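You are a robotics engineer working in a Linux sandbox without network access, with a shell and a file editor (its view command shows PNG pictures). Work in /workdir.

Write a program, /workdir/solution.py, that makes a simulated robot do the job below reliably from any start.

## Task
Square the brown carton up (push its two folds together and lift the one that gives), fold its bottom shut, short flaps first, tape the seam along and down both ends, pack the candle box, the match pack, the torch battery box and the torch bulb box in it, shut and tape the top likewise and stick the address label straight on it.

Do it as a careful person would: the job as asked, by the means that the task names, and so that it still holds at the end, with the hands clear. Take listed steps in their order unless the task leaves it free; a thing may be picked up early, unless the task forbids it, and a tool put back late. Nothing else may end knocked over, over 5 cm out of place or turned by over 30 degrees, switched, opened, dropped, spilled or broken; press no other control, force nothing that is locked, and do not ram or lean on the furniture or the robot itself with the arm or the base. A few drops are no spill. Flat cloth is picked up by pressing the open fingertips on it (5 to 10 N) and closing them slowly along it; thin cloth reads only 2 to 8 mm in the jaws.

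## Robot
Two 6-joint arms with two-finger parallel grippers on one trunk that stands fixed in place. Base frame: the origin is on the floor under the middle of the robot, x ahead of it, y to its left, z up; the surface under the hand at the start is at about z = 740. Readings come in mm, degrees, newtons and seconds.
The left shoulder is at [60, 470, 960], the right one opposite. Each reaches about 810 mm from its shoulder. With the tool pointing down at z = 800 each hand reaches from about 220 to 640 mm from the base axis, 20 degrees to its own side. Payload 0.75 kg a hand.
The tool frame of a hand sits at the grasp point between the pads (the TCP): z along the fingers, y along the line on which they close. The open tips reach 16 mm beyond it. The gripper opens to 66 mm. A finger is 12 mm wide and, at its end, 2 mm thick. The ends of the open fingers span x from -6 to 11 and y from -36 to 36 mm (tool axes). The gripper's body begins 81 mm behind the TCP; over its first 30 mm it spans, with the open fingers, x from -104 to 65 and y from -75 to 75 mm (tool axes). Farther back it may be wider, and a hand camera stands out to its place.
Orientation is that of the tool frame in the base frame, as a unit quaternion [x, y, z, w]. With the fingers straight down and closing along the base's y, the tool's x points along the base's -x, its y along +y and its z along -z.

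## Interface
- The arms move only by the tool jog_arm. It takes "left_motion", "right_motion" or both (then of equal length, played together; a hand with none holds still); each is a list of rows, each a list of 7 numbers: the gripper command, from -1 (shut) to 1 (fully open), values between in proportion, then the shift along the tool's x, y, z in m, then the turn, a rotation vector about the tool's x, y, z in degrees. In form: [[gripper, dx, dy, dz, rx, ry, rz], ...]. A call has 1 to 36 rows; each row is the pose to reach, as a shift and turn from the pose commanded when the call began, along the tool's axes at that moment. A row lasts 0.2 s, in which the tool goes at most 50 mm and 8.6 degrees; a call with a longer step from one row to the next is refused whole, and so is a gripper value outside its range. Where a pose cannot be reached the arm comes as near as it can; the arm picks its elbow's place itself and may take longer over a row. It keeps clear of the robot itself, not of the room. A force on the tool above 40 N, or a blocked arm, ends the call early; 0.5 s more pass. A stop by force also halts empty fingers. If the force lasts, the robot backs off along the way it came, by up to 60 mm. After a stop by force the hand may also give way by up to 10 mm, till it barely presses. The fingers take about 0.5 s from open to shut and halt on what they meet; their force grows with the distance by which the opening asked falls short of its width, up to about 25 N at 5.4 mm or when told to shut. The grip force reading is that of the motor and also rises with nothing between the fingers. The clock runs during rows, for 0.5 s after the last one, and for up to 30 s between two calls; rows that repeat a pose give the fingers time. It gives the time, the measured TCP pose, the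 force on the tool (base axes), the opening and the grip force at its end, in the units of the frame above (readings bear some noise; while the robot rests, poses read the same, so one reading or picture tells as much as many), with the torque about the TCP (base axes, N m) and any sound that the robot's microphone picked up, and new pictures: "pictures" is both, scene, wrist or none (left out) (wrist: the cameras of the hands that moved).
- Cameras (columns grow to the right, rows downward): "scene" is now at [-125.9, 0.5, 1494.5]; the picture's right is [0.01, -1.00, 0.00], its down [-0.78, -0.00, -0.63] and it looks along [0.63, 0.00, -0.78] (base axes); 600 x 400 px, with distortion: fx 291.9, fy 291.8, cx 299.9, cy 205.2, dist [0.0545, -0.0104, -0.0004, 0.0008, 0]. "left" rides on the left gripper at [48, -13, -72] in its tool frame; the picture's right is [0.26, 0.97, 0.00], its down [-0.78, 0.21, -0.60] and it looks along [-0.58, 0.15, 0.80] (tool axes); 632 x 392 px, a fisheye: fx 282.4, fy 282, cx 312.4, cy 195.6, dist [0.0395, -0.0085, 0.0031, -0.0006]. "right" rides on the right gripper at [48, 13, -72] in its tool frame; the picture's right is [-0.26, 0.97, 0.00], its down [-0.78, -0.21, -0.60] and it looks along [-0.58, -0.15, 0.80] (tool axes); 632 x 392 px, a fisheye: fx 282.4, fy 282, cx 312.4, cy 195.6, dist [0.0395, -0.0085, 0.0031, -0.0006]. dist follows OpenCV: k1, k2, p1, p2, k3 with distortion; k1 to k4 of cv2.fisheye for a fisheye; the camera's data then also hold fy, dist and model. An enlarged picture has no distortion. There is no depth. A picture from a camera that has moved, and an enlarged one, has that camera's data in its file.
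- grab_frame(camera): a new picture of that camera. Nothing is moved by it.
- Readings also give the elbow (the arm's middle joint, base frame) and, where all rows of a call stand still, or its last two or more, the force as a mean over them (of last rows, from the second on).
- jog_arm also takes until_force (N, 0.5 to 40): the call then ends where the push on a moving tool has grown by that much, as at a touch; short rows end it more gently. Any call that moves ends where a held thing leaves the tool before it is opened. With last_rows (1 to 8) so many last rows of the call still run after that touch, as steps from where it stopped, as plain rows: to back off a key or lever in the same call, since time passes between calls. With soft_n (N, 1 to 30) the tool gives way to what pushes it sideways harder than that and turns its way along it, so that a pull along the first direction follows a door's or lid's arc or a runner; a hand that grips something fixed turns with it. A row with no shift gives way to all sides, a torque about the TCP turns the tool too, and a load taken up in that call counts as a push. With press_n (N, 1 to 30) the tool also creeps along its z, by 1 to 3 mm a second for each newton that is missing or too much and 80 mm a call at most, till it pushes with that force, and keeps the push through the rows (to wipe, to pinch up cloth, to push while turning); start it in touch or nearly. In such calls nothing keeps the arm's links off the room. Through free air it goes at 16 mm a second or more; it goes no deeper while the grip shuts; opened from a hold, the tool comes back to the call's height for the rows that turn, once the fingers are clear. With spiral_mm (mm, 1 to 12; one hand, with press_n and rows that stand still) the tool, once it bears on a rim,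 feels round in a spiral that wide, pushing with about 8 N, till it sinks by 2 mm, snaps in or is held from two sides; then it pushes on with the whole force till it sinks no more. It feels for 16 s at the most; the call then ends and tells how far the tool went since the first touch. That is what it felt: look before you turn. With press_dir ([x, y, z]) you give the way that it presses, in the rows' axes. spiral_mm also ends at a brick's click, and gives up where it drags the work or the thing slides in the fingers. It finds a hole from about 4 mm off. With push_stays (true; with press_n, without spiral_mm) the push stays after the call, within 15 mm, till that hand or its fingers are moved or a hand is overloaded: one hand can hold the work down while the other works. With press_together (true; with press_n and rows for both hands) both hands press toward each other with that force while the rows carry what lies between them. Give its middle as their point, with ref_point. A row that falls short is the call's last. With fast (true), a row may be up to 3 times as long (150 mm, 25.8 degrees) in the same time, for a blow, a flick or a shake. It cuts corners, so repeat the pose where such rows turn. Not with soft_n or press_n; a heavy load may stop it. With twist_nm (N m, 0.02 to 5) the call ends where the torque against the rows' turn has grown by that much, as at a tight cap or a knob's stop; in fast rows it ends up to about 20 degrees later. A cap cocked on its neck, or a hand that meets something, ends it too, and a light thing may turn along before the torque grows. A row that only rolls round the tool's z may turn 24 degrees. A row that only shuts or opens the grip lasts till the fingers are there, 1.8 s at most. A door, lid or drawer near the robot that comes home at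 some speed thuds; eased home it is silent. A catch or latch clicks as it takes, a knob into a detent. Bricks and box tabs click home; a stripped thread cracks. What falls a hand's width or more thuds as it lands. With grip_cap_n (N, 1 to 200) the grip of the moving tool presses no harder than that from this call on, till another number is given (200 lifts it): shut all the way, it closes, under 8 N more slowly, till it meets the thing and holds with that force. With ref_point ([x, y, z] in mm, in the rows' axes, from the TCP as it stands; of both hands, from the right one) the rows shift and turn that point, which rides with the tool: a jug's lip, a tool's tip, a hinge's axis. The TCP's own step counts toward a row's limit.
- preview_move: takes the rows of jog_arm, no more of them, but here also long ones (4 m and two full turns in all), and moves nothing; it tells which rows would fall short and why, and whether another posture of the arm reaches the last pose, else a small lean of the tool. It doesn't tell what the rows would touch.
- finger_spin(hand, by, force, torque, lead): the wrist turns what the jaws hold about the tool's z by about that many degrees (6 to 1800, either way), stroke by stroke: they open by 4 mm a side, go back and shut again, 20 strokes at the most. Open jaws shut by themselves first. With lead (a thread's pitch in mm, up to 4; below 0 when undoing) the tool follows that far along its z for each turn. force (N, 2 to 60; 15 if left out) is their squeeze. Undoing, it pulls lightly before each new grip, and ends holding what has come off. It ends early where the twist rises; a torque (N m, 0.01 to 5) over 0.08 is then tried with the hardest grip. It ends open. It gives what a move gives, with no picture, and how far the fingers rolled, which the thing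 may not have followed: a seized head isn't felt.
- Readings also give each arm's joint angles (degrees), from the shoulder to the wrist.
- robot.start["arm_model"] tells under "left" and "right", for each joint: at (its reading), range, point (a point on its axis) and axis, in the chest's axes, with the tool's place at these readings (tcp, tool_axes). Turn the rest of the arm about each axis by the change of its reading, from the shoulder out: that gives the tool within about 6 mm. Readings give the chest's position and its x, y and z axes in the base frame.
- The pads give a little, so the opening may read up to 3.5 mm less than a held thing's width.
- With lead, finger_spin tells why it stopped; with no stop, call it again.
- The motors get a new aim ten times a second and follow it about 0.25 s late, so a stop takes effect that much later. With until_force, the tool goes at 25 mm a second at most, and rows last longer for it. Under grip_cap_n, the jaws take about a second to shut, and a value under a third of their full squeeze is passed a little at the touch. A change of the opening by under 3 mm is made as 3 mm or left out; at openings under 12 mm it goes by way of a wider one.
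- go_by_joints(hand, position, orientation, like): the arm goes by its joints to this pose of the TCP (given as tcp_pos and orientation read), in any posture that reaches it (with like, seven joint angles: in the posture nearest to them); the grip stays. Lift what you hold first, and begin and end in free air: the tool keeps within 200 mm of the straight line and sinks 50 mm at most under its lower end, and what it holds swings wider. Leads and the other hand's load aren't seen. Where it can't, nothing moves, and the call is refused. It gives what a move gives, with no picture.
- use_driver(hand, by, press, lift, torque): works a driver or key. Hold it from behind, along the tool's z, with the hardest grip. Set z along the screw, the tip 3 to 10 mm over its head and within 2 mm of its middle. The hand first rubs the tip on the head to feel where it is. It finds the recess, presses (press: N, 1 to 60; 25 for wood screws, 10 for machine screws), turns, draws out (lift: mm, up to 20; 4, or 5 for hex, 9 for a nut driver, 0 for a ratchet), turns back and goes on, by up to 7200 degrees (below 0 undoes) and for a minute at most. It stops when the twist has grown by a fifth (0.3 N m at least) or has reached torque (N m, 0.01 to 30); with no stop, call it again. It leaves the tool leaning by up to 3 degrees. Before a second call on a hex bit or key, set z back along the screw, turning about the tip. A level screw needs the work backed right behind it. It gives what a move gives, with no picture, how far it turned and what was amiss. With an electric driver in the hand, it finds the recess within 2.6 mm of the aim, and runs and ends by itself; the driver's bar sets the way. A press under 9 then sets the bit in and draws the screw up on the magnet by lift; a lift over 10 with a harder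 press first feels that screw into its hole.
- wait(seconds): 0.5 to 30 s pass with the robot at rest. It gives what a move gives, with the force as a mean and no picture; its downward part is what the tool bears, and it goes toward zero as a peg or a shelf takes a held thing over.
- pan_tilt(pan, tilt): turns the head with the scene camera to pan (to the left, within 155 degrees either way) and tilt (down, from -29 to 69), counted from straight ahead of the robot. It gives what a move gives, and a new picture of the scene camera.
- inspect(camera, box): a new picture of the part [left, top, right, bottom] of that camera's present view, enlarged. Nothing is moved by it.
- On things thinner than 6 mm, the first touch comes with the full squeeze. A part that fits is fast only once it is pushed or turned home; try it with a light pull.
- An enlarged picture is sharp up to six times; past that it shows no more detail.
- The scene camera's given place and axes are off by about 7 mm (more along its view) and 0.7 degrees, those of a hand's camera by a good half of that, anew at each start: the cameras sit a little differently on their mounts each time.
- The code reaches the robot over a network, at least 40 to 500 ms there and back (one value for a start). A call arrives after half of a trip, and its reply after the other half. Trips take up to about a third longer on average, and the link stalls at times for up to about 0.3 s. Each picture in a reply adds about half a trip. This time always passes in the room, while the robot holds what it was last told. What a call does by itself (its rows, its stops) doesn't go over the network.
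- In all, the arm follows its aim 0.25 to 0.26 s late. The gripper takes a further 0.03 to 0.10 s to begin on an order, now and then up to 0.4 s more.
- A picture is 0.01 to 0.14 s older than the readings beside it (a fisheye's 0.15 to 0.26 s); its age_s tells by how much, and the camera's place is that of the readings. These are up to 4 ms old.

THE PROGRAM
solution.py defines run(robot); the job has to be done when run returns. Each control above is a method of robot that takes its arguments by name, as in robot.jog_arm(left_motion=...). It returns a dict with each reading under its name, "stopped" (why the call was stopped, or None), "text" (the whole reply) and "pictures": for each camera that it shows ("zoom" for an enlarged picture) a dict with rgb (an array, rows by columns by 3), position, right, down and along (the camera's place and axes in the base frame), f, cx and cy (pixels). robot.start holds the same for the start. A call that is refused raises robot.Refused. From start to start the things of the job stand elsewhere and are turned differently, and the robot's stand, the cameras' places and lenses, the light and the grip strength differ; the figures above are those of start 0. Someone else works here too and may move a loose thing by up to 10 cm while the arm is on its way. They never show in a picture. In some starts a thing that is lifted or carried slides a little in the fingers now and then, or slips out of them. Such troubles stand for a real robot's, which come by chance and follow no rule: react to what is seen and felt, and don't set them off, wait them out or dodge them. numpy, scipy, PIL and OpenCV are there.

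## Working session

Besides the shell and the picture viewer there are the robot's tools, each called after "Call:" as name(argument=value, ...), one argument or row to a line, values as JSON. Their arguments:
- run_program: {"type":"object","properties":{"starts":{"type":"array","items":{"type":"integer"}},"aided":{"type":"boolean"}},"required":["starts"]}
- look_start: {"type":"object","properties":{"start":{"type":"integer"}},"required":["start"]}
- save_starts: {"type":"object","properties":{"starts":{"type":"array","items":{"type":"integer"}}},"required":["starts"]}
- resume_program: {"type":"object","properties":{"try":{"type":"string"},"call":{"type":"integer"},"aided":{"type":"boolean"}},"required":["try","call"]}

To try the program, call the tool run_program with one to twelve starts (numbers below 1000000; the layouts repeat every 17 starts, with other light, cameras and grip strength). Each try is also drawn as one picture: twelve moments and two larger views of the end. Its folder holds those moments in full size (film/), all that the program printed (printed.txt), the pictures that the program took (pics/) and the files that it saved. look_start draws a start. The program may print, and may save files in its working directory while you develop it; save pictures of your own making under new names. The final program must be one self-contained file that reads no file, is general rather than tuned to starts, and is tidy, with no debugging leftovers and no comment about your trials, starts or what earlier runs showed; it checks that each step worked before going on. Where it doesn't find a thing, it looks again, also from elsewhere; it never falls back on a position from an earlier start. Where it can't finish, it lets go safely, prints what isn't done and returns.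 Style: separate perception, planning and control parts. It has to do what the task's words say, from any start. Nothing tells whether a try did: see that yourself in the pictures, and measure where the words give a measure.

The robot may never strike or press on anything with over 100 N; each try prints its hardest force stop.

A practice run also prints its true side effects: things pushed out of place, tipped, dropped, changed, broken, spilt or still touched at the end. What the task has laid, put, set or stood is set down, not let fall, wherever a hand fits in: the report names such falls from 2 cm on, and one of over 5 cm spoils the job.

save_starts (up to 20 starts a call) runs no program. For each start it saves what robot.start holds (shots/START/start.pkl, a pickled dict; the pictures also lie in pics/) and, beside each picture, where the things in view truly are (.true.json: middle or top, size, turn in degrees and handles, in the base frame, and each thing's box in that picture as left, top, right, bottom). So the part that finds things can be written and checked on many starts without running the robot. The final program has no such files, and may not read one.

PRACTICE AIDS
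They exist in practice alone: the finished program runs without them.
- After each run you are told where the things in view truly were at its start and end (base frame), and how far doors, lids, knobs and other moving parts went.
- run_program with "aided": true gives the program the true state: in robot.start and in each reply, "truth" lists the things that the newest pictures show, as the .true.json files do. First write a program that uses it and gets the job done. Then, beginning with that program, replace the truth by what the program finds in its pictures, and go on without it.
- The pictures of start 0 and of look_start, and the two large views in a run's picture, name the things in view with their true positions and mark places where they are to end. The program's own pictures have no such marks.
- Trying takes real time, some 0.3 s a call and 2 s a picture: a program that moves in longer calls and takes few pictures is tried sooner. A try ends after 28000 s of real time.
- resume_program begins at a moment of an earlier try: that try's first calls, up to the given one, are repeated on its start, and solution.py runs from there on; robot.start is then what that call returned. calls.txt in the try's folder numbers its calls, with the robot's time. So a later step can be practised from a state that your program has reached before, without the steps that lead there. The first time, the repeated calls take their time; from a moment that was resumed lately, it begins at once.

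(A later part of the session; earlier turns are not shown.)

```bash
cd /workdir && cat src/45_tape.py src/50_gun.py; cat s.sh v.sh; cat dev/common.py; ls dev; cat dry.py dry_mocks.py
```

```text
ROLLER = 12.        # radius of the tape gun's roller
HALF_SEAM = 118.    # from the middle of the closed carton to the outside of an end wall
TAPE_FORCE = 5.5    # N on the roller


class Taping:
    """Runs the gun in the right hand up the far end wall, along the seam and down the near end wall.

    The roller's place is (s, z): along the seam and above the top. The gun's slope is how far it
    leans, with its handle behind the roller (positive) or ahead of it."""

    def __init__(self, control, top, way, grasp):
        self.control, self.arm = control, control.right
        self.top, self.way, self.grasp = top, way, grasp
        self.offset = -grasp[1].T @ grasp[0]
        self.across, self.aside = np.cross(way, Z), 0.

    def pose(self, s, z, slope):
        nose = sin(slope) * self.way - cos(slope) * Z
        blade = -sin(slope) * Z - cos(slope) * self.way
        G = np.column_stack([nose, blade, np.cross(nose, blade)])
        return self.top + s * self.way + z * Z + self.aside * self.across + G @ self.grasp[0], G @ self.grasp[1]

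    def place(self):
        d = self.arm.point(self.offset) - self.top
        return d @ self.way, d[2]

    def roll(self, s, z, slope, towards, force=TAPE_FORCE):
        """Moves the roller to a place while it pushes; returns where it got to."""
        self.arm.push = force * towards, self.offset
        cut = self.control.move({self.arm: [self.pose(s, z, slope)]}, speed=4, turn=2.5, free=False)
        log('   roll %.0f %.0f %.0f' % (s, z, slope), '-> %.1f %.1f y %.1f' % (*self.place(), (self.arm.point(self.offset) - self.top) @ np.cross(self.way, Z)), ii(self.arm.force), 'w %.1f' % self.arm.width)
        if cut:
            raise Failed(f'the tape gun was stopped: {cut}')
        self.aside -= .5 * (self.arm.point(self.offset) - self.top) @ self.across
        return self.place()

    def up_far_wall(self, slope=40):
        wall = -HALF_SEAM - ROLLER
        self.control.reach({self.arm: [self.pose(wall - 45, 0, slope), self.pose(wall - 30, -62, slope)]}, speed=12, turn=4)
        self.control.reach({self.arm: [self.pose(wall - 20, -62, slope)]}, speed=5)
        if not self.control.creep(self.arm, self.way, 40, self.offset):
            raise Failed('the roller did not meet the far wall')
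        self.wall = self.place()[0]
        for height in (-62, -58, -44, -30, -16):
            s, z = self.roll(self.wall, height, slope, self.way)
            if s > self.wall + 16:
                raise Failed('the carton gave way to the roller')
        pressed, height = s, -10
        while s < pressed + 7:
            height += 3
            s, z = self.roll(self.wall, height, slope, self.way)
            if height > 30:
                raise Failed('the roller did not get over the top edge')
        self.arm.goal = self.pose(s, z, slope)
        self.level = self.roll(s + 5, z - 3, slope, -Z, 2)[1]
        for slope, force in ((30, 3), (18, 4), (6, 5)):
            self.level = self.roll(s + 7, self.level, slope, -Z, force)[1]

    def along_top(self, end, start_slope, end_slope):
        start = self.place()[0]
        count = int((end - start) / 20) + 1
        for k in np.arange(1, count + 1) / count:
            slope = start_slope + (end_slope - start_slope) * k
            _, z = self.roll(start + (end - start) * k, self.level, slope, -Z)
            if abs(z - self.level) > 12:
                raise Failed('the roller left the top')
            self.level = z

    def down_near_wall(self, slope=-70):
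        s, z = self.place()
        self.aside = 0.
        clear = HALF_SEAM + ROLLER + 18
        self.control.move({self.arm: [self.pose(s + 8, z + 18, -10), self.pose(clear - 10, z + 22, -45),
                                      self.pose(clear + 5, z + 10, slope)]}, speed=10, turn=4)
        self.control.reach({self.arm: [self.pose(clear + 5, z - 20, slope)]}, speed=8)
        if not self.control.creep(self.arm, -self.way, 45, self.offset):
            raise Failed('the roller did not meet the near wall')
        wall = self.place()[0]
        for depth in (20, 24, 40, 56, 72):
            s, z = self.roll(wall, self.level - depth, slope, -self.way)
            if s < wall - 20:
                raise Failed('the carton gave way to the roller')
        return wall, z


GRASP_ON_GUN = vec(-180, 32, -3)                # from the roller, in the gun's axes
ROLLER_ON_GUN = vec(141.5, -50.5, 0)            # from the gun's middle
GUN_HELD = GRASP_ON_GUN, tilt(0, 48, 180)       # the gun settles in the jaws until its handle meets the palm


def gun_grasp(gun, lean=28):
    G = rot(Z, gun.yaw)
    return gun.at(0, 0, 29) + G @ (ROLLER_ON_GUN + GRASP_ON_GUN), G @ tilt(0, lean, 180)


def lay_gun(control, gun):
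    arm, pose = control.right, gun_grasp(gun)
    control.move({arm: arm.swing(shifted(gun_grasp(gun, 40), Z * 230))}, speed=20, turn=5)
    control.reach({arm: [shifted(gun_grasp(gun, 40), Z * 70)]}, speed=15)
    control.move({arm: [shifted(gun_grasp(gun, 36), Z * 30), shifted(pose, Z * 3)]}, speed=5, turn=2, free=False, pause=2)
    control.grip(arm, .6)
    control.move({arm: [shifted(arm.pose, Z * 60), shifted(pose, Z * 200)]}, speed=15)
#!/bin/bash
# s.sh "step,step" [RUN TAG]
cd /workdir; printf '@guarded\ndef run(robot): play(robot, %s)\n' "$1" > dev/m.py; ./b.sh m $2 $3
#!/bin/bash
# [R=run] [N= W=] v.sh COLS SCALE K [SKIP]: log + montage of the last K own pictures of the last run
cd /workdir; d=$(ls -d runs/${R}* | tail -1); cut -c1-${W:-190} $d/log.txt | tail -${N:-60}
[ -n "$1" ] && python3 - $1 $2 $(ls $d/s*.jpg | head -n -${4:-0} | tail -$3) <<'E'
import sys,cv2
exec(open('k.py').read())
mont([cv2.putText(cv2.imread(f),f[-8:-4],(4,24),0,.8,(0,255,255),2)[...,::-1] for f in sys.argv[3:]],int(sys.argv[1]),float(sys.argv[2]))
E

# ---- development aids
import pickle, base64
np.set_printoptions(precision=1, suppress=True, linewidth=200)
def ii(v): return '(' + ','.join('%d' % round(x) for x in v) + ')'
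class Counted:
    def __init__(s, robot, n): s.r = robot; s.n = n; s.start = robot.start; s.Refused = robot.Refused; s.truth = {}; s.scene = None; s.note(robot.start)
    def note(s, r):
        s.reply = r
        if r.get('truth'): s.truth = {t['name'].replace('brown carton ', ''): t for t in r['truth']}
    def __getattr__(s, name):
        def f(**k):
            r = getattr(s.r, name)(**k); s.note(r)
            s.n += 1
            if r.get('stopped') or 'short by' in r['text']: log('  !#%d' % s.n, str(r.get('stopped'))[:110], [l[:140] for l in r['text'].split('\n') if 'short by' in l])
            if r.get('sound'): log('  SOUND #%d' % s.n, r['sound'])
            if 'pan_tilt' == name: s.scene = r['pictures']['scene']
            return r
        return f
LOG = open('log.txt', 'w')
def log(*a, **k): print(*a, **k, file=LOG, flush=True)
def begin(robot, make):
    global RB
    if STATE is None:
        RB = Counted(robot, CALL0); return make(RB)
    n, job = pickle.loads(base64.b64decode(STATE)); RB = Counted(robot, n)
    return restore(job)
def restore(d):
    if isinstance(d, tuple) and len(d) == 3 and d[0] == 'OBJ':
        if d[2] is None: return MADE[d[1][1]]
        o = object.__new__(globals()[d[1][0]]); MADE[d[1][1]] = o; o.__dict__.update({k: restore(v) for k, v in d[2].items()}); return o
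    if isinstance(d, str) and d == 'ROBOT': return RB
    if isinstance(d, dict): return {k: restore(v) for k, v in d.items()}
    if isinstance(d, list): return [restore(v) for v in d]
    return d
MADE = {}
def flat(o, seen):
    if isinstance(o, Counted): return 'ROBOT'
    if type(o).__name__ in globals() and hasattr(o, '__dict__') and not callable(o):
        key = (type(o).__name__, id(o))
        if key in seen: return ('OBJ', key, None)
        seen.add(key); return ('OBJ', key, {k: flat(v, seen) for k, v in o.__dict__.items()})
    if isinstance(o, dict): return {k: flat(v, seen) for k, v in o.items()}
    if isinstance(o, list): return [flat(v, seen) for v in o]
    return o
def mark(tag, job):
    pickle.dump((RB.n, flat(job, set())), open('state_%s.pkl' % tag, 'wb')); log('== %s @%d' % (tag, RB.n))
def tline():
    o = []
    for n, t in sorted(RB.truth.items()):
        if 'moves' in t:
            if t['now'] != 0: o.append('%s=%d' % (''.join(x[0] for x in n.split()), t['now']))
        elif n == 'brown carton' or 'gun' in n: o.append('%s %s y%d t%s' % (n.split()[-1], ii(t['centre']), t.get('yaw'), t.get('tilt')))
    return '; '.join(o)
def peek(p, half=55, tag=''):
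    if RB.scene is None: RB.scene = RB.grab_frame(camera='scene')['pictures']['scene']
    c = RB.scene; d = np.array(p, float) - c['position']
    u = c['cx'] + c['f'] * (d @ c['right']) / (d @ c['along']); v = c['cy'] + c['f'] * (d @ c['down']) / (d @ c['along'])
    u = min(max(u, half * 1.5), 600 - half * 1.5); v = min(max(v, half), 400 - half)
    RB.inspect(camera='scene', box=[int(x) for x in (u - half * 1.5, v - half, u + half * 1.5, v + half)]); log('   [%s]' % tag, tline())
def arms(tag, *a):
    log('#%d %s' % (RB.n, tag), ' | '.join('%s p%s e%s F%s w%.1f' % (x.side[0], ii(x.pose[0]), ii(x.error()), ii(x.force), x.width) for x in a))
def guarded(f):
    def run(robot):
        try: f(robot)
        except Exception:
            import traceback; log(traceback.format_exc()[-700:])
    return run
def side_look(c, target, at, az):
    d = unit(target - at); lean = 90 + np.degrees(np.arcsin(d[2])) - 17
    R = tilt(azimuth(d) + az, lean); return at - R @ vec(48, -13, -72), R
def wpeek(side, p, half=50):
    a = getattr(CTL, side); R = a.pose[1]; sg = 1 if side == 'left' else -1
    o = a.pose[0] + R @ vec(48, -13 * sg, -72); r = R @ vec(.26 * sg, .97, 0); dn = R @ vec(-.78, .21 * sg, -.6); al = R @ vec(-.58, .15 * sg, .8)
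    d = unit(p - o); th = np.arccos(d @ al); k = 282 * th / np.sin(th); u = 312 + k * (d @ r); v = 196 + k * (d @ dn)
    u = min(max(u, half * 1.5), 632 - half * 1.5); v = min(max(v, half), 392 - half)
    RB.inspect(camera=side, box=[int(x) for x in (u - half * 1.5, v - half, u + half * 1.5, v + half)])
def tcarton():
    t = RB.truth['brown carton']; return t
def tframe():
    RB.grab_frame(camera='scene'); t = RB.truth['brown carton']; i = RB.truth.get('inside')
    return Frame(vec(*t['centre']) + 82 * heading(t['yaw'] + 90), t['yaw'])
def tnow():
    RB.grab_frame(camera='scene'); t = RB.truth['brown carton']; i = RB.truth.get('inside', {}); return '%s y%d t%d in %s' % (ii(t['centre']), t['yaw'], t['tilt'], ii(i.get('top', [0])))
SEEN = [0]
def seen(view, model, values, outline, stray):
    im = np.uint8(np.clip(view.rgb * 118, 0, 255)); w, n = view.outline(model.shape(values))
    if len(n):
        for p in w @ view.project(np.vstack(model.shape(values))): cv2.circle(im, tuple(np.int32(p * 16)), 16, (255, 0, 255), -1, shift=4)
    cv2.imwrite('s%04d.jpg' % RB.n, im[..., ::-1])
    t = RB.truth.get({'tape gun': 'red tape gun', 'carton': 'brown carton'}.get(model.name, model.name))
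    log('   #%d see %s %s q%.2f %.2f' % (RB.n, model.name, ii(values), outline, stray), '|', tline() if model.name == 'carton' else t and '%s %s t%s' % (ii(t['centre']), t['yaw'], t['tilt']))
def peek(p, half=55, tag=''):
    v = JOB().eyes.look([np.array([p])], half * 2.9); cv2.imwrite('s%04d.jpg' % RB.n, np.uint8(np.clip(v.rgb * 118, 0, 255))[..., ::-1]); log('   #%d [%s]' % (RB.n, tag), tline())
def JOB(): return THE_JOB
def play(robot, *steps):
    global THE_JOB
    THE_JOB = job = begin(robot, lambda r: Job(Control(r)))
    if STATE is None: mark('surveyed', job); log('work', job.site.work.centre, job.site.table.min(0), job.site.table.max(0))
    for step in steps: step(job); mark(step.__name__, job)

def tnow():
    RB.grab_frame(camera='scene'); return ' '.join(x for x in tline().split('; ') if not x.startswith(('gun', 'bw', 'rw')) and x.split('=')[-1] not in ('0', '1', '-1'))
a1.py
a2.py
a3.py
c1.py
common.py
d1.py
m.py
# kinematic dry run: python3 dry.py RUN TAG step,step [edge]
import sys,os
exec(open('k.py').read()); STATE=None
src=open('dev/common.py').read().replace("open('log.txt', 'w')","open('/dev/null','w')"); exec(src)
class Fake:
    def __init__(s,job): s.p={a.side:a.reading for a in(job.control.left,job.control.right)}; s.c={a.side:a.order for a in(job.control.left,job.control.right)}; s.q={a.side:a.q for a in(job.control.left,job.control.right)}; s.w={'left':66,'right':66}; s.n=0
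    def jog_arm(s,**k):
        import traceback; s.n+=1
        where='>'.join('%s:%d'%(f.name,f.lineno) for f in traceback.extract_stack()[1:] if f.name not in('jog_arm','call','send','move','go'))
        worst={}
        N=len(k.get('left_motion') or k.get('right_motion'))
        c0=dict(s.c)
        for i in range(N):
          for side in s.p:
            rows=k.get(side+'_motion')
            if not rows: continue
            r=rows[i]; p0,R0=c0[side]; pose=(p0+R0@np.array(r[1:4])*1000,R0@Rotation.from_rotvec(r[4:],degrees=True).as_matrix()); s.c[side]=pose
            q=inverse(side,pose,s.q[side]); jump=abs(q-s.q[side]).max(); s.q[side]=q; s.p[side]=forward(side,np.clip(inverse(side,s.p[side],q),q-trailing(q,1),q-trailing(q,-1))); s.w[side]=max(3,33*(r[0]+1))
            w=pose[0]-HAND*pose[1][:,2]-SHOULDER[side]
            for name,v,lim in(('margin',margin(q),3),('stretch',600-np.linalg.norm(w),0),('inner',np.hypot(*w[:2]),190),('plate',clearance(side,s.p[side],[]),8),('floor',(s.p[side][0]+np.array(PALM)@s.p[side][1].T)[:,2].min()-740,10),('jump',-jump,-35)):
                if v<min(lim,worst.get((side,name),(99e9,))[0]): worst[side,name]=(round(v),q.round().astype(int))
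          H=[s.p[x][0]+HAND_POINTS@s.p[x][1].T for x in s.p]; d=np.linalg.norm(H[0][16:,None]-H[1][None,16:],axis=2).min()
          if d<min(50,worst.get('hands',99e9)): worst['hands']=round(d)
        if worst: print('  ',where,worst)
        if 'press_n' in k:
            for side in s.p:
                if k.get(side+'_motion'): s.c[side]=s.p[side]
        r={'stopped':None,'text':''}
        for side in s.p: r.update({side+'_tcp_pos':s.p[side][0],side+'_orientation':Rotation.from_matrix(s.p[side][1]).as_quat(),side+'_joint angles':np.insert(s.q[side],2,0),side+'_force':(0,0,0),side+'_width':s.w[side]})
        return r
RB=None; n,job=pickle.load(open(glob.glob('runs/%s*/state_%s.pkl'%(sys.argv[1],sys.argv[2]))[0],'rb')); job=restore(job); RB=job.control.robot=Fake(job)
import collections; RB.truth=collections.defaultdict(lambda:dict(centre=(0,0,0),yaw=0,tilt=0))
peek=lambda *a,**k:0; holds=lambda *a:True
exec(open('dry_mocks.py').read())
if len(sys.argv)>4: exec(sys.argv[4])
for step in sys.argv[3].split(','):
    try: print(step,globals()[step](job),RB.n)
    except Failed as e: print(step,'FAILED',e)
Eyes.find=Eyes.check=lambda s,m,e=None:vec(*(m.usual if e is None else e))
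Control.creep=lambda s,arm,d,limit,*a,**k:(s.shift(arm,d*limit/2,free=False),True)[1]
Control.press=lambda s,arm,d,*a,**k:s.shift(arm,unit(d)*8,free=False)
tnow=lambda:0
```

```bash
cd /workdir && cat dev/a1.py dev/a2.py; cat b.sh; cat k.py; cat rep.py; R=086 N=40 ./v.sh
```

```text
@guarded
def run(robot):
    c=begin(robot,Control); L,R=c.left,c.right; R.grip=-1; L.grip=.5
    m=vec(357,-247,924); t=heading(141); e2=heading(51)
    c.call('pan_tilt',pan=-27,tilt=45)
    T=Taping(c,m,t,(vec(-180,32,-3),rot(X,0)@tilt(0,48,180)))
    c.jump(R,T.pose(-190,50,10))
    L.rest(); c.press(L,-Z,16,push_stays=True)
    T.up_far_wall(); peek(m-t*100,45); mark('over',[c,T])
    T.along_top(-25,6,0); peek(m)
    L.rest(); c.move({L:[shifted(L.pose,Z*50+t*20)]}); RL=tilt(-88,70); pl=by_tip(m+e2*52-t*5,RL)
    c.move({L:[p+(-1,) for p in L.swing(shifted(pl,vec(-5,130,50)))]})
    T.along_top(95,0,-10); peek(m)
    c.reach({L:[shifted(pl,Z*45),shifted(pl,Z*20)]}); c.press(L,-Z,16,12,push_stays=True); arms('hold',L); peek(m); mark('held',[c,T])
    s,z=T.down_near_wall(); peek(m+t*100,45); mark('down',[c,T])
    for al in (-42,-35,-28): s,_=T.roll(s,z,al,-t,3); peek(m+t*100,45)
    T.roll(s+45,z,-35,t,0); peek(m+t*100,45)
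    L.rest(); c.move({L:[shifted(L.pose,Z*50),shifted(L.pose,vec(0,200,90))]})
    c.move({R:[T.pose(s+55,80,-30),T.pose(100,90,-10),T.pose(-120,90,0)]},speed=15,turn=4); peek(m+t*60,50); mark('end',[c,T])
@guarded
def run(robot):
    c,T=begin(robot,Control); L,R=c.left,c.right; m=T.top; t=T.way
    s,z=127,-62
    for al in (-58,-48,-40): T.roll(s,z,al,-t,4)
    T.aside=0
    c.move({R:[T.pose(s+40,z,-50),T.pose(s+40,50,-50)]},speed=10)
    L.rest(); c.move({L:[shifted(L.pose,Z*50),shifted(L.pose,vec(0,200,90))]})
    c.move({R:[T.pose(100,90,-20),T.pose(-150,110,0)]},speed=15,turn=4); peek(m+t*60,50)
    lay_gun(c,Frame((442,-627),-6)); peek(vec(442,-627,770),50); mark('laid',[c])
    K=Frame((356,-247),-39)
    side={L:-1,R:1}
    def P(a,gap,tt,h): 
        Rr=tilt(K.yaw+(0 if a is L else 180),45,0)
        return (*by_tip(K.at(side[a]*(119+gap),tt,h),Rr,(-6,0,16)),-1)
    for a in (L,R): log(margin(postures(a.side,P(a,20,-20,88))[0]),postures(a.side,P(a,20,-20,88))[0],a.q)
    for a in (L,R): c.move({a:[p+(-1,) for p in a.swing(P(a,50,-20,260))]})
    c.reach({a:[P(a,40,-20,150),P(a,18,-20,88)] for a in (L,R)},speed=15); peek(m-Z*60,75); mark('near',[c,K])
    c.move({a:[P(a,0,-20,88)] for a in (L,R)},speed=5,free=False)
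    for a in (L,R): a.push=(-side[a]*8*K.e1,(-6,0,16))
    c.move({a:[P(a,-3,-20,88)] for a in (L,R)},speed=5,free=False,pause=2); arms('squeeze',L,R); peek(m-Z*60,75)
    for tt,h in ((20,100),(50,120),(60,135),(60,160)):
        c.move({a:[P(a,-3,tt,h)] for a in (L,R)},speed=6,free=False,pause=2); arms('lift',L,R); peek(m-Z*60,75)
    c.call('wait',seconds=2); peek(m-Z*60,75); mark('hang',[c,K])
#!/bin/bash
# b.sh NAME [CALL0 | RUN TAG]
cd /workdir; cat src/*.py dev/common.py > solution.py
if [ -n "$3" ]; then python3 - "$2" "$3" >> solution.py <<'P'
import sys,glob,base64,pickle
f=glob.glob('runs/%s*/state_%s.pkl'%(sys.argv[1],sys.argv[2]))[0]; d=open(f,'rb').read()
print('STATE=%r'%base64.b64encode(d)); print(f.split('/')[1],pickle.loads(d)[0],file=sys.stderr)
P
else echo "STATE=None; CALL0=${2:-0}" >> solution.py; fi
cat dev/$1.py >> solution.py; python3 -m py_compile solution.py
import glob
for f in sorted(glob.glob('/workdir/src/*.py')): exec(open(f).read())
np.set_printoptions(precision=1, suppress=True, linewidth=200)
def ok(side,pose,flip=False):
    q=postures(side,pose)[flip]; d=np.linalg.norm(pose[0]-HAND*pose[1][:,2]-SHOULDER[side])
    return round(min(margin(q),(598-d))), q.round().astype(int)
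import pickle
def mont(ims,cols,scale=1,name='m.png'):
    ims=[cv2.resize(np.ascontiguousarray(i if i.ndim==3 else np.dstack([i]*3)).astype(np.uint8),None,fx=scale,fy=scale,interpolation=cv2.INTER_AREA if scale<=1 else cv2.INTER_CUBIC) for i in ims]
    h=max(i.shape[0] for i in ims); w=max(i.shape[1] for i in ims); W=np.zeros((h*((len(ims)+cols-1)//cols),w*cols,3),np.uint8)
    for k,i in enumerate(ims): W[k//cols*h:k//cols*h+i.shape[0],k%cols*w:k%cols*w+i.shape[1]]=i
    cv2.imwrite(name,W[...,::-1])
def rep(f,*pairs):
    import glob
    f=glob.glob('/workdir/src/%s*'%f)[0] if f[0].isdigit() else f
    s=open(f).read()
    for a,b in zip(pairs[::2],pairs[1::2]):
        assert a in s,(f,a); s=s.replace(a,b)
    open(f,'w').write(s)
def cut(f,a,b,new):
    import glob
    f=glob.glob('/workdir/src/%s*'%f)[0] if f[0].isdigit() else f
    s=open(f).read(); i=s.index(a); j=s.index(b,i+1) if b else len(s)
    open(f,'w').write(s[:i]+new+s[j:])
   (20, 68, 5) [('(-1,3,1)', -2)] carton (301,-279,874) y-37 t90 lbf=11 lw=83 rbf=157
   (40, 66, 5) [('(-3,-8,-1)', 0)] carton (303,-285,875) y-36 t90 lbf=29 lw=83 rbf=157
   (60, 60, 5) [('(-4,-9,4)', 5)] carton (303,-287,871) y-35 t90 fbf=-3 lbf=46 lw=83 rbf=157
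   (80, 52, 5) [('(4,6,2)', 10)] carton (307,-281,872) y-38 t90 fbf=-2 lbf=77 lw=87 rbf=157
   (100, 50, 5) [('(1,8,-7)', 7)] carton (305,-278,871) y-38 t90 lbf=112 lw=87 rbf=157
   (122, 48, 5) [('(7,5,9)', 13)] carton (305,-279,871) y-37 t90 lbf=115 lw=87 rbf=157
   (85, 48, 10) [('(-5,-4,-2)', -5)] carton (305,-279,871) y-37 t90 lbf=81 lw=87 rbf=157
   (50, 50, 60) [('(-5,-2,-7)', -1)] carton (305,-279,871) y-37 t90 lbf=64 lw=87 rbf=157
   #209 see carton (356,-217,-38,2,70,88,-2,-3) q0.95 0.01 | bbf=-1; btf=1; bw=92; carton (305,-279,871) y-37 t90; fbf=-1; ftf=0; lbf=64; rbf=157; rw=87
   #213 see carton (357,-218,-38,2,70,88,-2,-3) q0.95 0.01 | bbf=-1; btf=1; bw=92; carton (305,-279,871) y-38 t90; fbf=-1; lbf=64; lw=87; rbf=110; rw=87
#215 crease r p(299,-144,903) e(-1,1,0) F(0,2,6) w65.9
  !#218 stopped in row 2 (right hand): the held thing left the tool; the commanded pose is now the measured one []
#218 crease r p(285,-135,902) e(0,0,0) F(1,2,0) w19.6
   #219 [] bbf=-1; btf=1; bw=92; carton (306,-281,871) y-37 t90; fbf=-1; ftf=0; lbf=155; lw=87; rbf=96
== fold_short_flaps @221
   #224 see carton (353,-217,-37,1,88,88,-2,-3) q1.00 0.03 | bbf=-1; btf=1; bw=92; carton (303,-280,871) y-36 t90; fbf=-1; lbf=95; lw=87; rbf=96; rw=87
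#228 pinch l p(363,-119,990) e(0,-2,1) F(0,1,2) w2.6
   #233 see carton (354,-189,-42,2,88,88,-2,-2) q0.96 0.03 | btf=1; bw=92; carton (297,-246,872) y-42 t90; fbf=-1; ftf=0; lbf=92; lw=87; rbf=96; rw=87
   (np.float64(-6.670733233167976), 68, 6) [('(0,-2,-1)', -3), ('(1,2,0)', -1)] carton (299,-244,871) y-42 t90 lbf=92 lw=87 rbf=96
   (10, 68, 6) [('(-1,1,1)', 6), ('(-2,0,0)', 0)] carton (298,-245,872) y-42 t90 fbf=6 lbf=92 lw=87 rbf=96
   (25, 66, 6) [('(2,0,-1)', 7), ('(3,6,0)', 0)] bbf=2 carton (308,-242,871) y-41 t90 fbf=13 lbf=92 lw=87 rbf=96
   (40, 62, 6) [('(0,-2,-1)', 2), ('(4,12,0)', 0)] bbf=3 btf=3 carton (316,-240,871) y-40 t90 fbf=20 lbf=92 lw=87 rbf=96
   (55, 58, 6) [('(-1,1,3)', 4), ('(5,10,0)', 0)] bbf=3 carton (316,-241,871) y-40 t90 fbf=38 lbf=92 lw=87 rbf=96
   (70, 55, 6) [('(0,1,1)', 10), ('(6,2,0)', 0)] bbf=3 carton (311,-247,871) y-40 t90 fbf=62 ftf=6 lbf=92 lw=87 rbf=96
   (88, 52, 6) [('(-1,1,0)', 10), ('(4,-1,1)', 0)] carton (308,-251,871) y-40 t90 fbf=84 ftf=9 lbf=89 lw=88 rbf=96
   #251 see carton (370,-183,-40,4,88,88,90,5) q0.91 0.02 | bbf=1; bw=91; carton (310,-248,871) y-40 t90; fbf=90; ftf=7; lbf=90; lw=88; rbf=96; rw=88
   (-10, 68, 6) [('(4,15,-4)', -1)] carton (310,-248,871) y-40 t90 fbf=90 ftf=7 lbf=90 lw=88 rbf=96
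   (10, 68, 6) [('(-2,-6,2)', -2)] bbf=6 carton (310,-248,871) y-40 t90 fbf=90 ftf=7 lbf=90 lw=88 rbf=96
   (25, 66, 6) [('(3,0,4)', 1)] bbf=14 carton (310,-248,871) y-40 t90 fbf=90 ftf=7 lbf=90 lw=87 rbf=96
   (40, 62, 6) [('(4,13,3)', 9)] bbf=17 carton (310,-248,871) y-40 t90 fbf=90 ftf=7 lbf=90 lw=87 rbf=96
   (55, 58, 6) [('(10,15,1)', 7)] bbf=34 carton (309,-249,871) y-40 t90 fbf=90 ftf=8 lbf=90 lw=87 rbf=96
   (70, 55, 6) [('(7,-5,-1)', 6)] bbf=77 carton (309,-249,871) y-40 t90 fbf=90 ftf=8 lbf=90 lw=87 rbf=96
   (88, 52, 6) [('(-5,-13,0)', 4)] bbf=90 carton (309,-249,871) y-40 t90 fbf=90 ftf=8 lbf=90 lw=87 rbf=96
#266 pressed l p(350,-139,941) e(0,0,0) F(4,-9,8) w0.0 | r p(331,-217,938) e(1,1,0) F(0,0,15) w0.0
[-33.4  14.5 189.8] [ -4.9 -41.8 184.7]
   #267 see carton (365,-188,-40,3,88,88,90,90) q0.76 0.03 | bbf=90; bw=92; carton (309,-249,871) y-40 t90; fbf=90; ftf=8; lbf=90; lw=87; rbf=96; rw=87
#270 hold l p(336,-148,941) e(0,0,0) F(1,-4,11) w49.1
[-37.6   6.3 189.7]
   #273 see carton (371,-183,-41,3,88,88,90,90) q0.94 0.02 | bbf=90; btf=2; bw=92; carton (312,-246,871) y-40 t90; fbf=90; lbf=90; lw=87; rbf=96; rw=87
== close_long_flaps @273
```

```bash
cd /workdir && python3 - <<'E'
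import json,glob
f=sorted(glob.glob('shots/7/pics/*scene*.true.json'))[0]
print(json.dumps(json.load(open(f)))[:6000])
E
ls shots/7 shots/7/pics; ls runs/086_start7
```

```text
{"time_s": 0.0, "things": [{"name": "brown carton", "centre": [330.0, -265.0, 742.0], "size": [230.0, 101.0, 4.0], "yaw": -90.0, "tilt": 0, "foot_top_z": [740.0, 743.0]}, {"name": "candle box", "centre": [289.0, 45.0, 758.0], "size": [50.0, 115.0, 36.0], "yaw": -2.0, "tilt": 0, "foot_top_z": [740.0, 776.0], "box": [213, 223, 256, 252]}, {"name": "brown carton inside", "top": [285.0, -265.0, 823.0], "size": [218.0, 148.0], "yaw": -90.0}, {"name": "match pack", "centre": [525.0, -58.0, 755.0], "size": [52.0, 74.0, 30.0], "yaw": 92.0, "tilt": 0, "foot_top_z": [740.0, 770.0], "box": [241, 161, 262, 186]}, {"name": "torch battery box", "centre": [397.0, 58.0, 755.0], "size": [54.0, 60.0, 31.0], "yaw": -83.0, "tilt": 0, "foot_top_z": [740.0, 771.0], "box": [213, 199, 237, 223]}, {"name": "torch bulb box", "centre": [463.0, 220.0, 757.0], "size": [40.0, 70.0, 34.0], "yaw": -5.0, "tilt": 0, "foot_top_z": [740.0, 774.0], "box": [156, 197, 184, 217]}, {"name": "address label", "centre": [541.0, 89.0, 815.0], "size": [76.0, 114.0, 0.0], "yaw": -95.0, "tilt": 0, "foot_top_z": [814.0, 816.0], "box": [191, 154, 216, 184]}, {"name": "brown carton left wall", "centre": [330.0, -230.0, 748.0], "moves": "turns", "axis": [-1.0, 0.01, 0.0], "pivot": [329.0, -310.0, 749.0], "now": 2.0, "shut_open": [90.0, 0.0], "box": [289, 188, 344, 224]}, {"name": "brown carton left top flap", "centre": [417.0, -231.0, 748.0], "handles": [[450.0, -231.0, 748.0]], "moves": "turns", "axis": [0.01, 1.0, -0.03], "pivot": [377.0, -231.0, 748.0], "now": 0.0, "shut_open": [90.0, 0.0], "box": [283, 171, 332, 200]}, {"name": "brown carton left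 bottom flap", "centre": [243.0, -230.0, 748.0], "handles": [[210.0, -255.0, 749.0]], "moves": "turns", "axis": [-0.01, -1.0, 0.03], "pivot": [283.0, -230.0, 748.0], "now": 0.0, "shut_open": [90.0, 0.0], "box": [298, 210, 352, 241]}, {"name": "brown carton front top flap", "centre": [421.0, -266.0, 742.0], "handles": [[453.0, -267.0, 742.0]], "moves": "turns", "axis": [-0.01, -1.0, 0.0], "pivot": [380.0, -266.0, 742.0], "now": 0.0, "shut_open": [90.0, 0.0], "box": [283, 172, 333, 200]}, {"name": "brown carton front bottom flap", "centre": [238.0, -265.0, 742.0], "handles": [[206.0, -227.0, 742.0]], "moves": "turns", "axis": [0.01, 1.0, 0.0], "pivot": [279.0, -265.0, 742.0], "now": 0.0, "shut_open": [90.0, 0.0], "box": [298, 212, 353, 239]}, {"name": "label feeder", "centre": [566.0, 87.0, 777.0], "size": [120.0, 118.0, 75.0], "yaw": -95.0, "tilt": 0, "foot_top_z": [740.0, 815.0], "box": [185, 149, 227, 191]}, {"name": "brown carton back wall", "centre": [328.0, -425.0, 751.0], "moves": "turns", "axis": [-1.0, 0.01, 0.0], "pivot": [327.0, -540.0, 749.0], "now": 178.0, "shut_open": [90.0, 0.0], "box": [333, 172, 408, 212]}, {"name": "brown carton back top flap", "centre": [420.0, -426.0, 751.0], "handles": [[452.0, -426.0, 751.0]], "moves": "turns", "axis": [0.01, 1.0, 0.0], "pivot": [379.0, -426.0, 751.0], "now": 0.0, "shut_open": [90.0, 0.0], "box": [326, 156, 393, 187]}, {"name": "brown carton back bottom flap", "centre": [237.0, -425.0, 751.0], "handles": [[204.0, -462.0, 751.0]], "moves": "turns", "axis": [-0.01, -1.0, 0.0], "pivot": [278.0, -425.0, 751.0], "now": 0.0, "shut_open": [90.0, 0.0], "box": [346, 194, 417, 226]}]}
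shots/7:
pics
start.pkl

shots/7/pics:
000_left.json
000_left.png
000_left.true.json
000_right.json
000_right.png
000_right.true.json
000_scene.json
000_scene.png
000_scene.true.json
calls.txt
film
film.png
log.txt
pics
printed.txt
s0158.jpg
s0169.jpg
s0181.jpg
s0186.jpg
s0187.jpg
s0209.jpg
s0213.jpg
s0219.jpg
s0224.jpg
s0233.jpg
s0251.jpg
s0267.jpg
s0273.jpg
solution.py
state_close_long_flaps.pkl
state_fold_short_flaps.pkl
state_lock_tube.pkl
```

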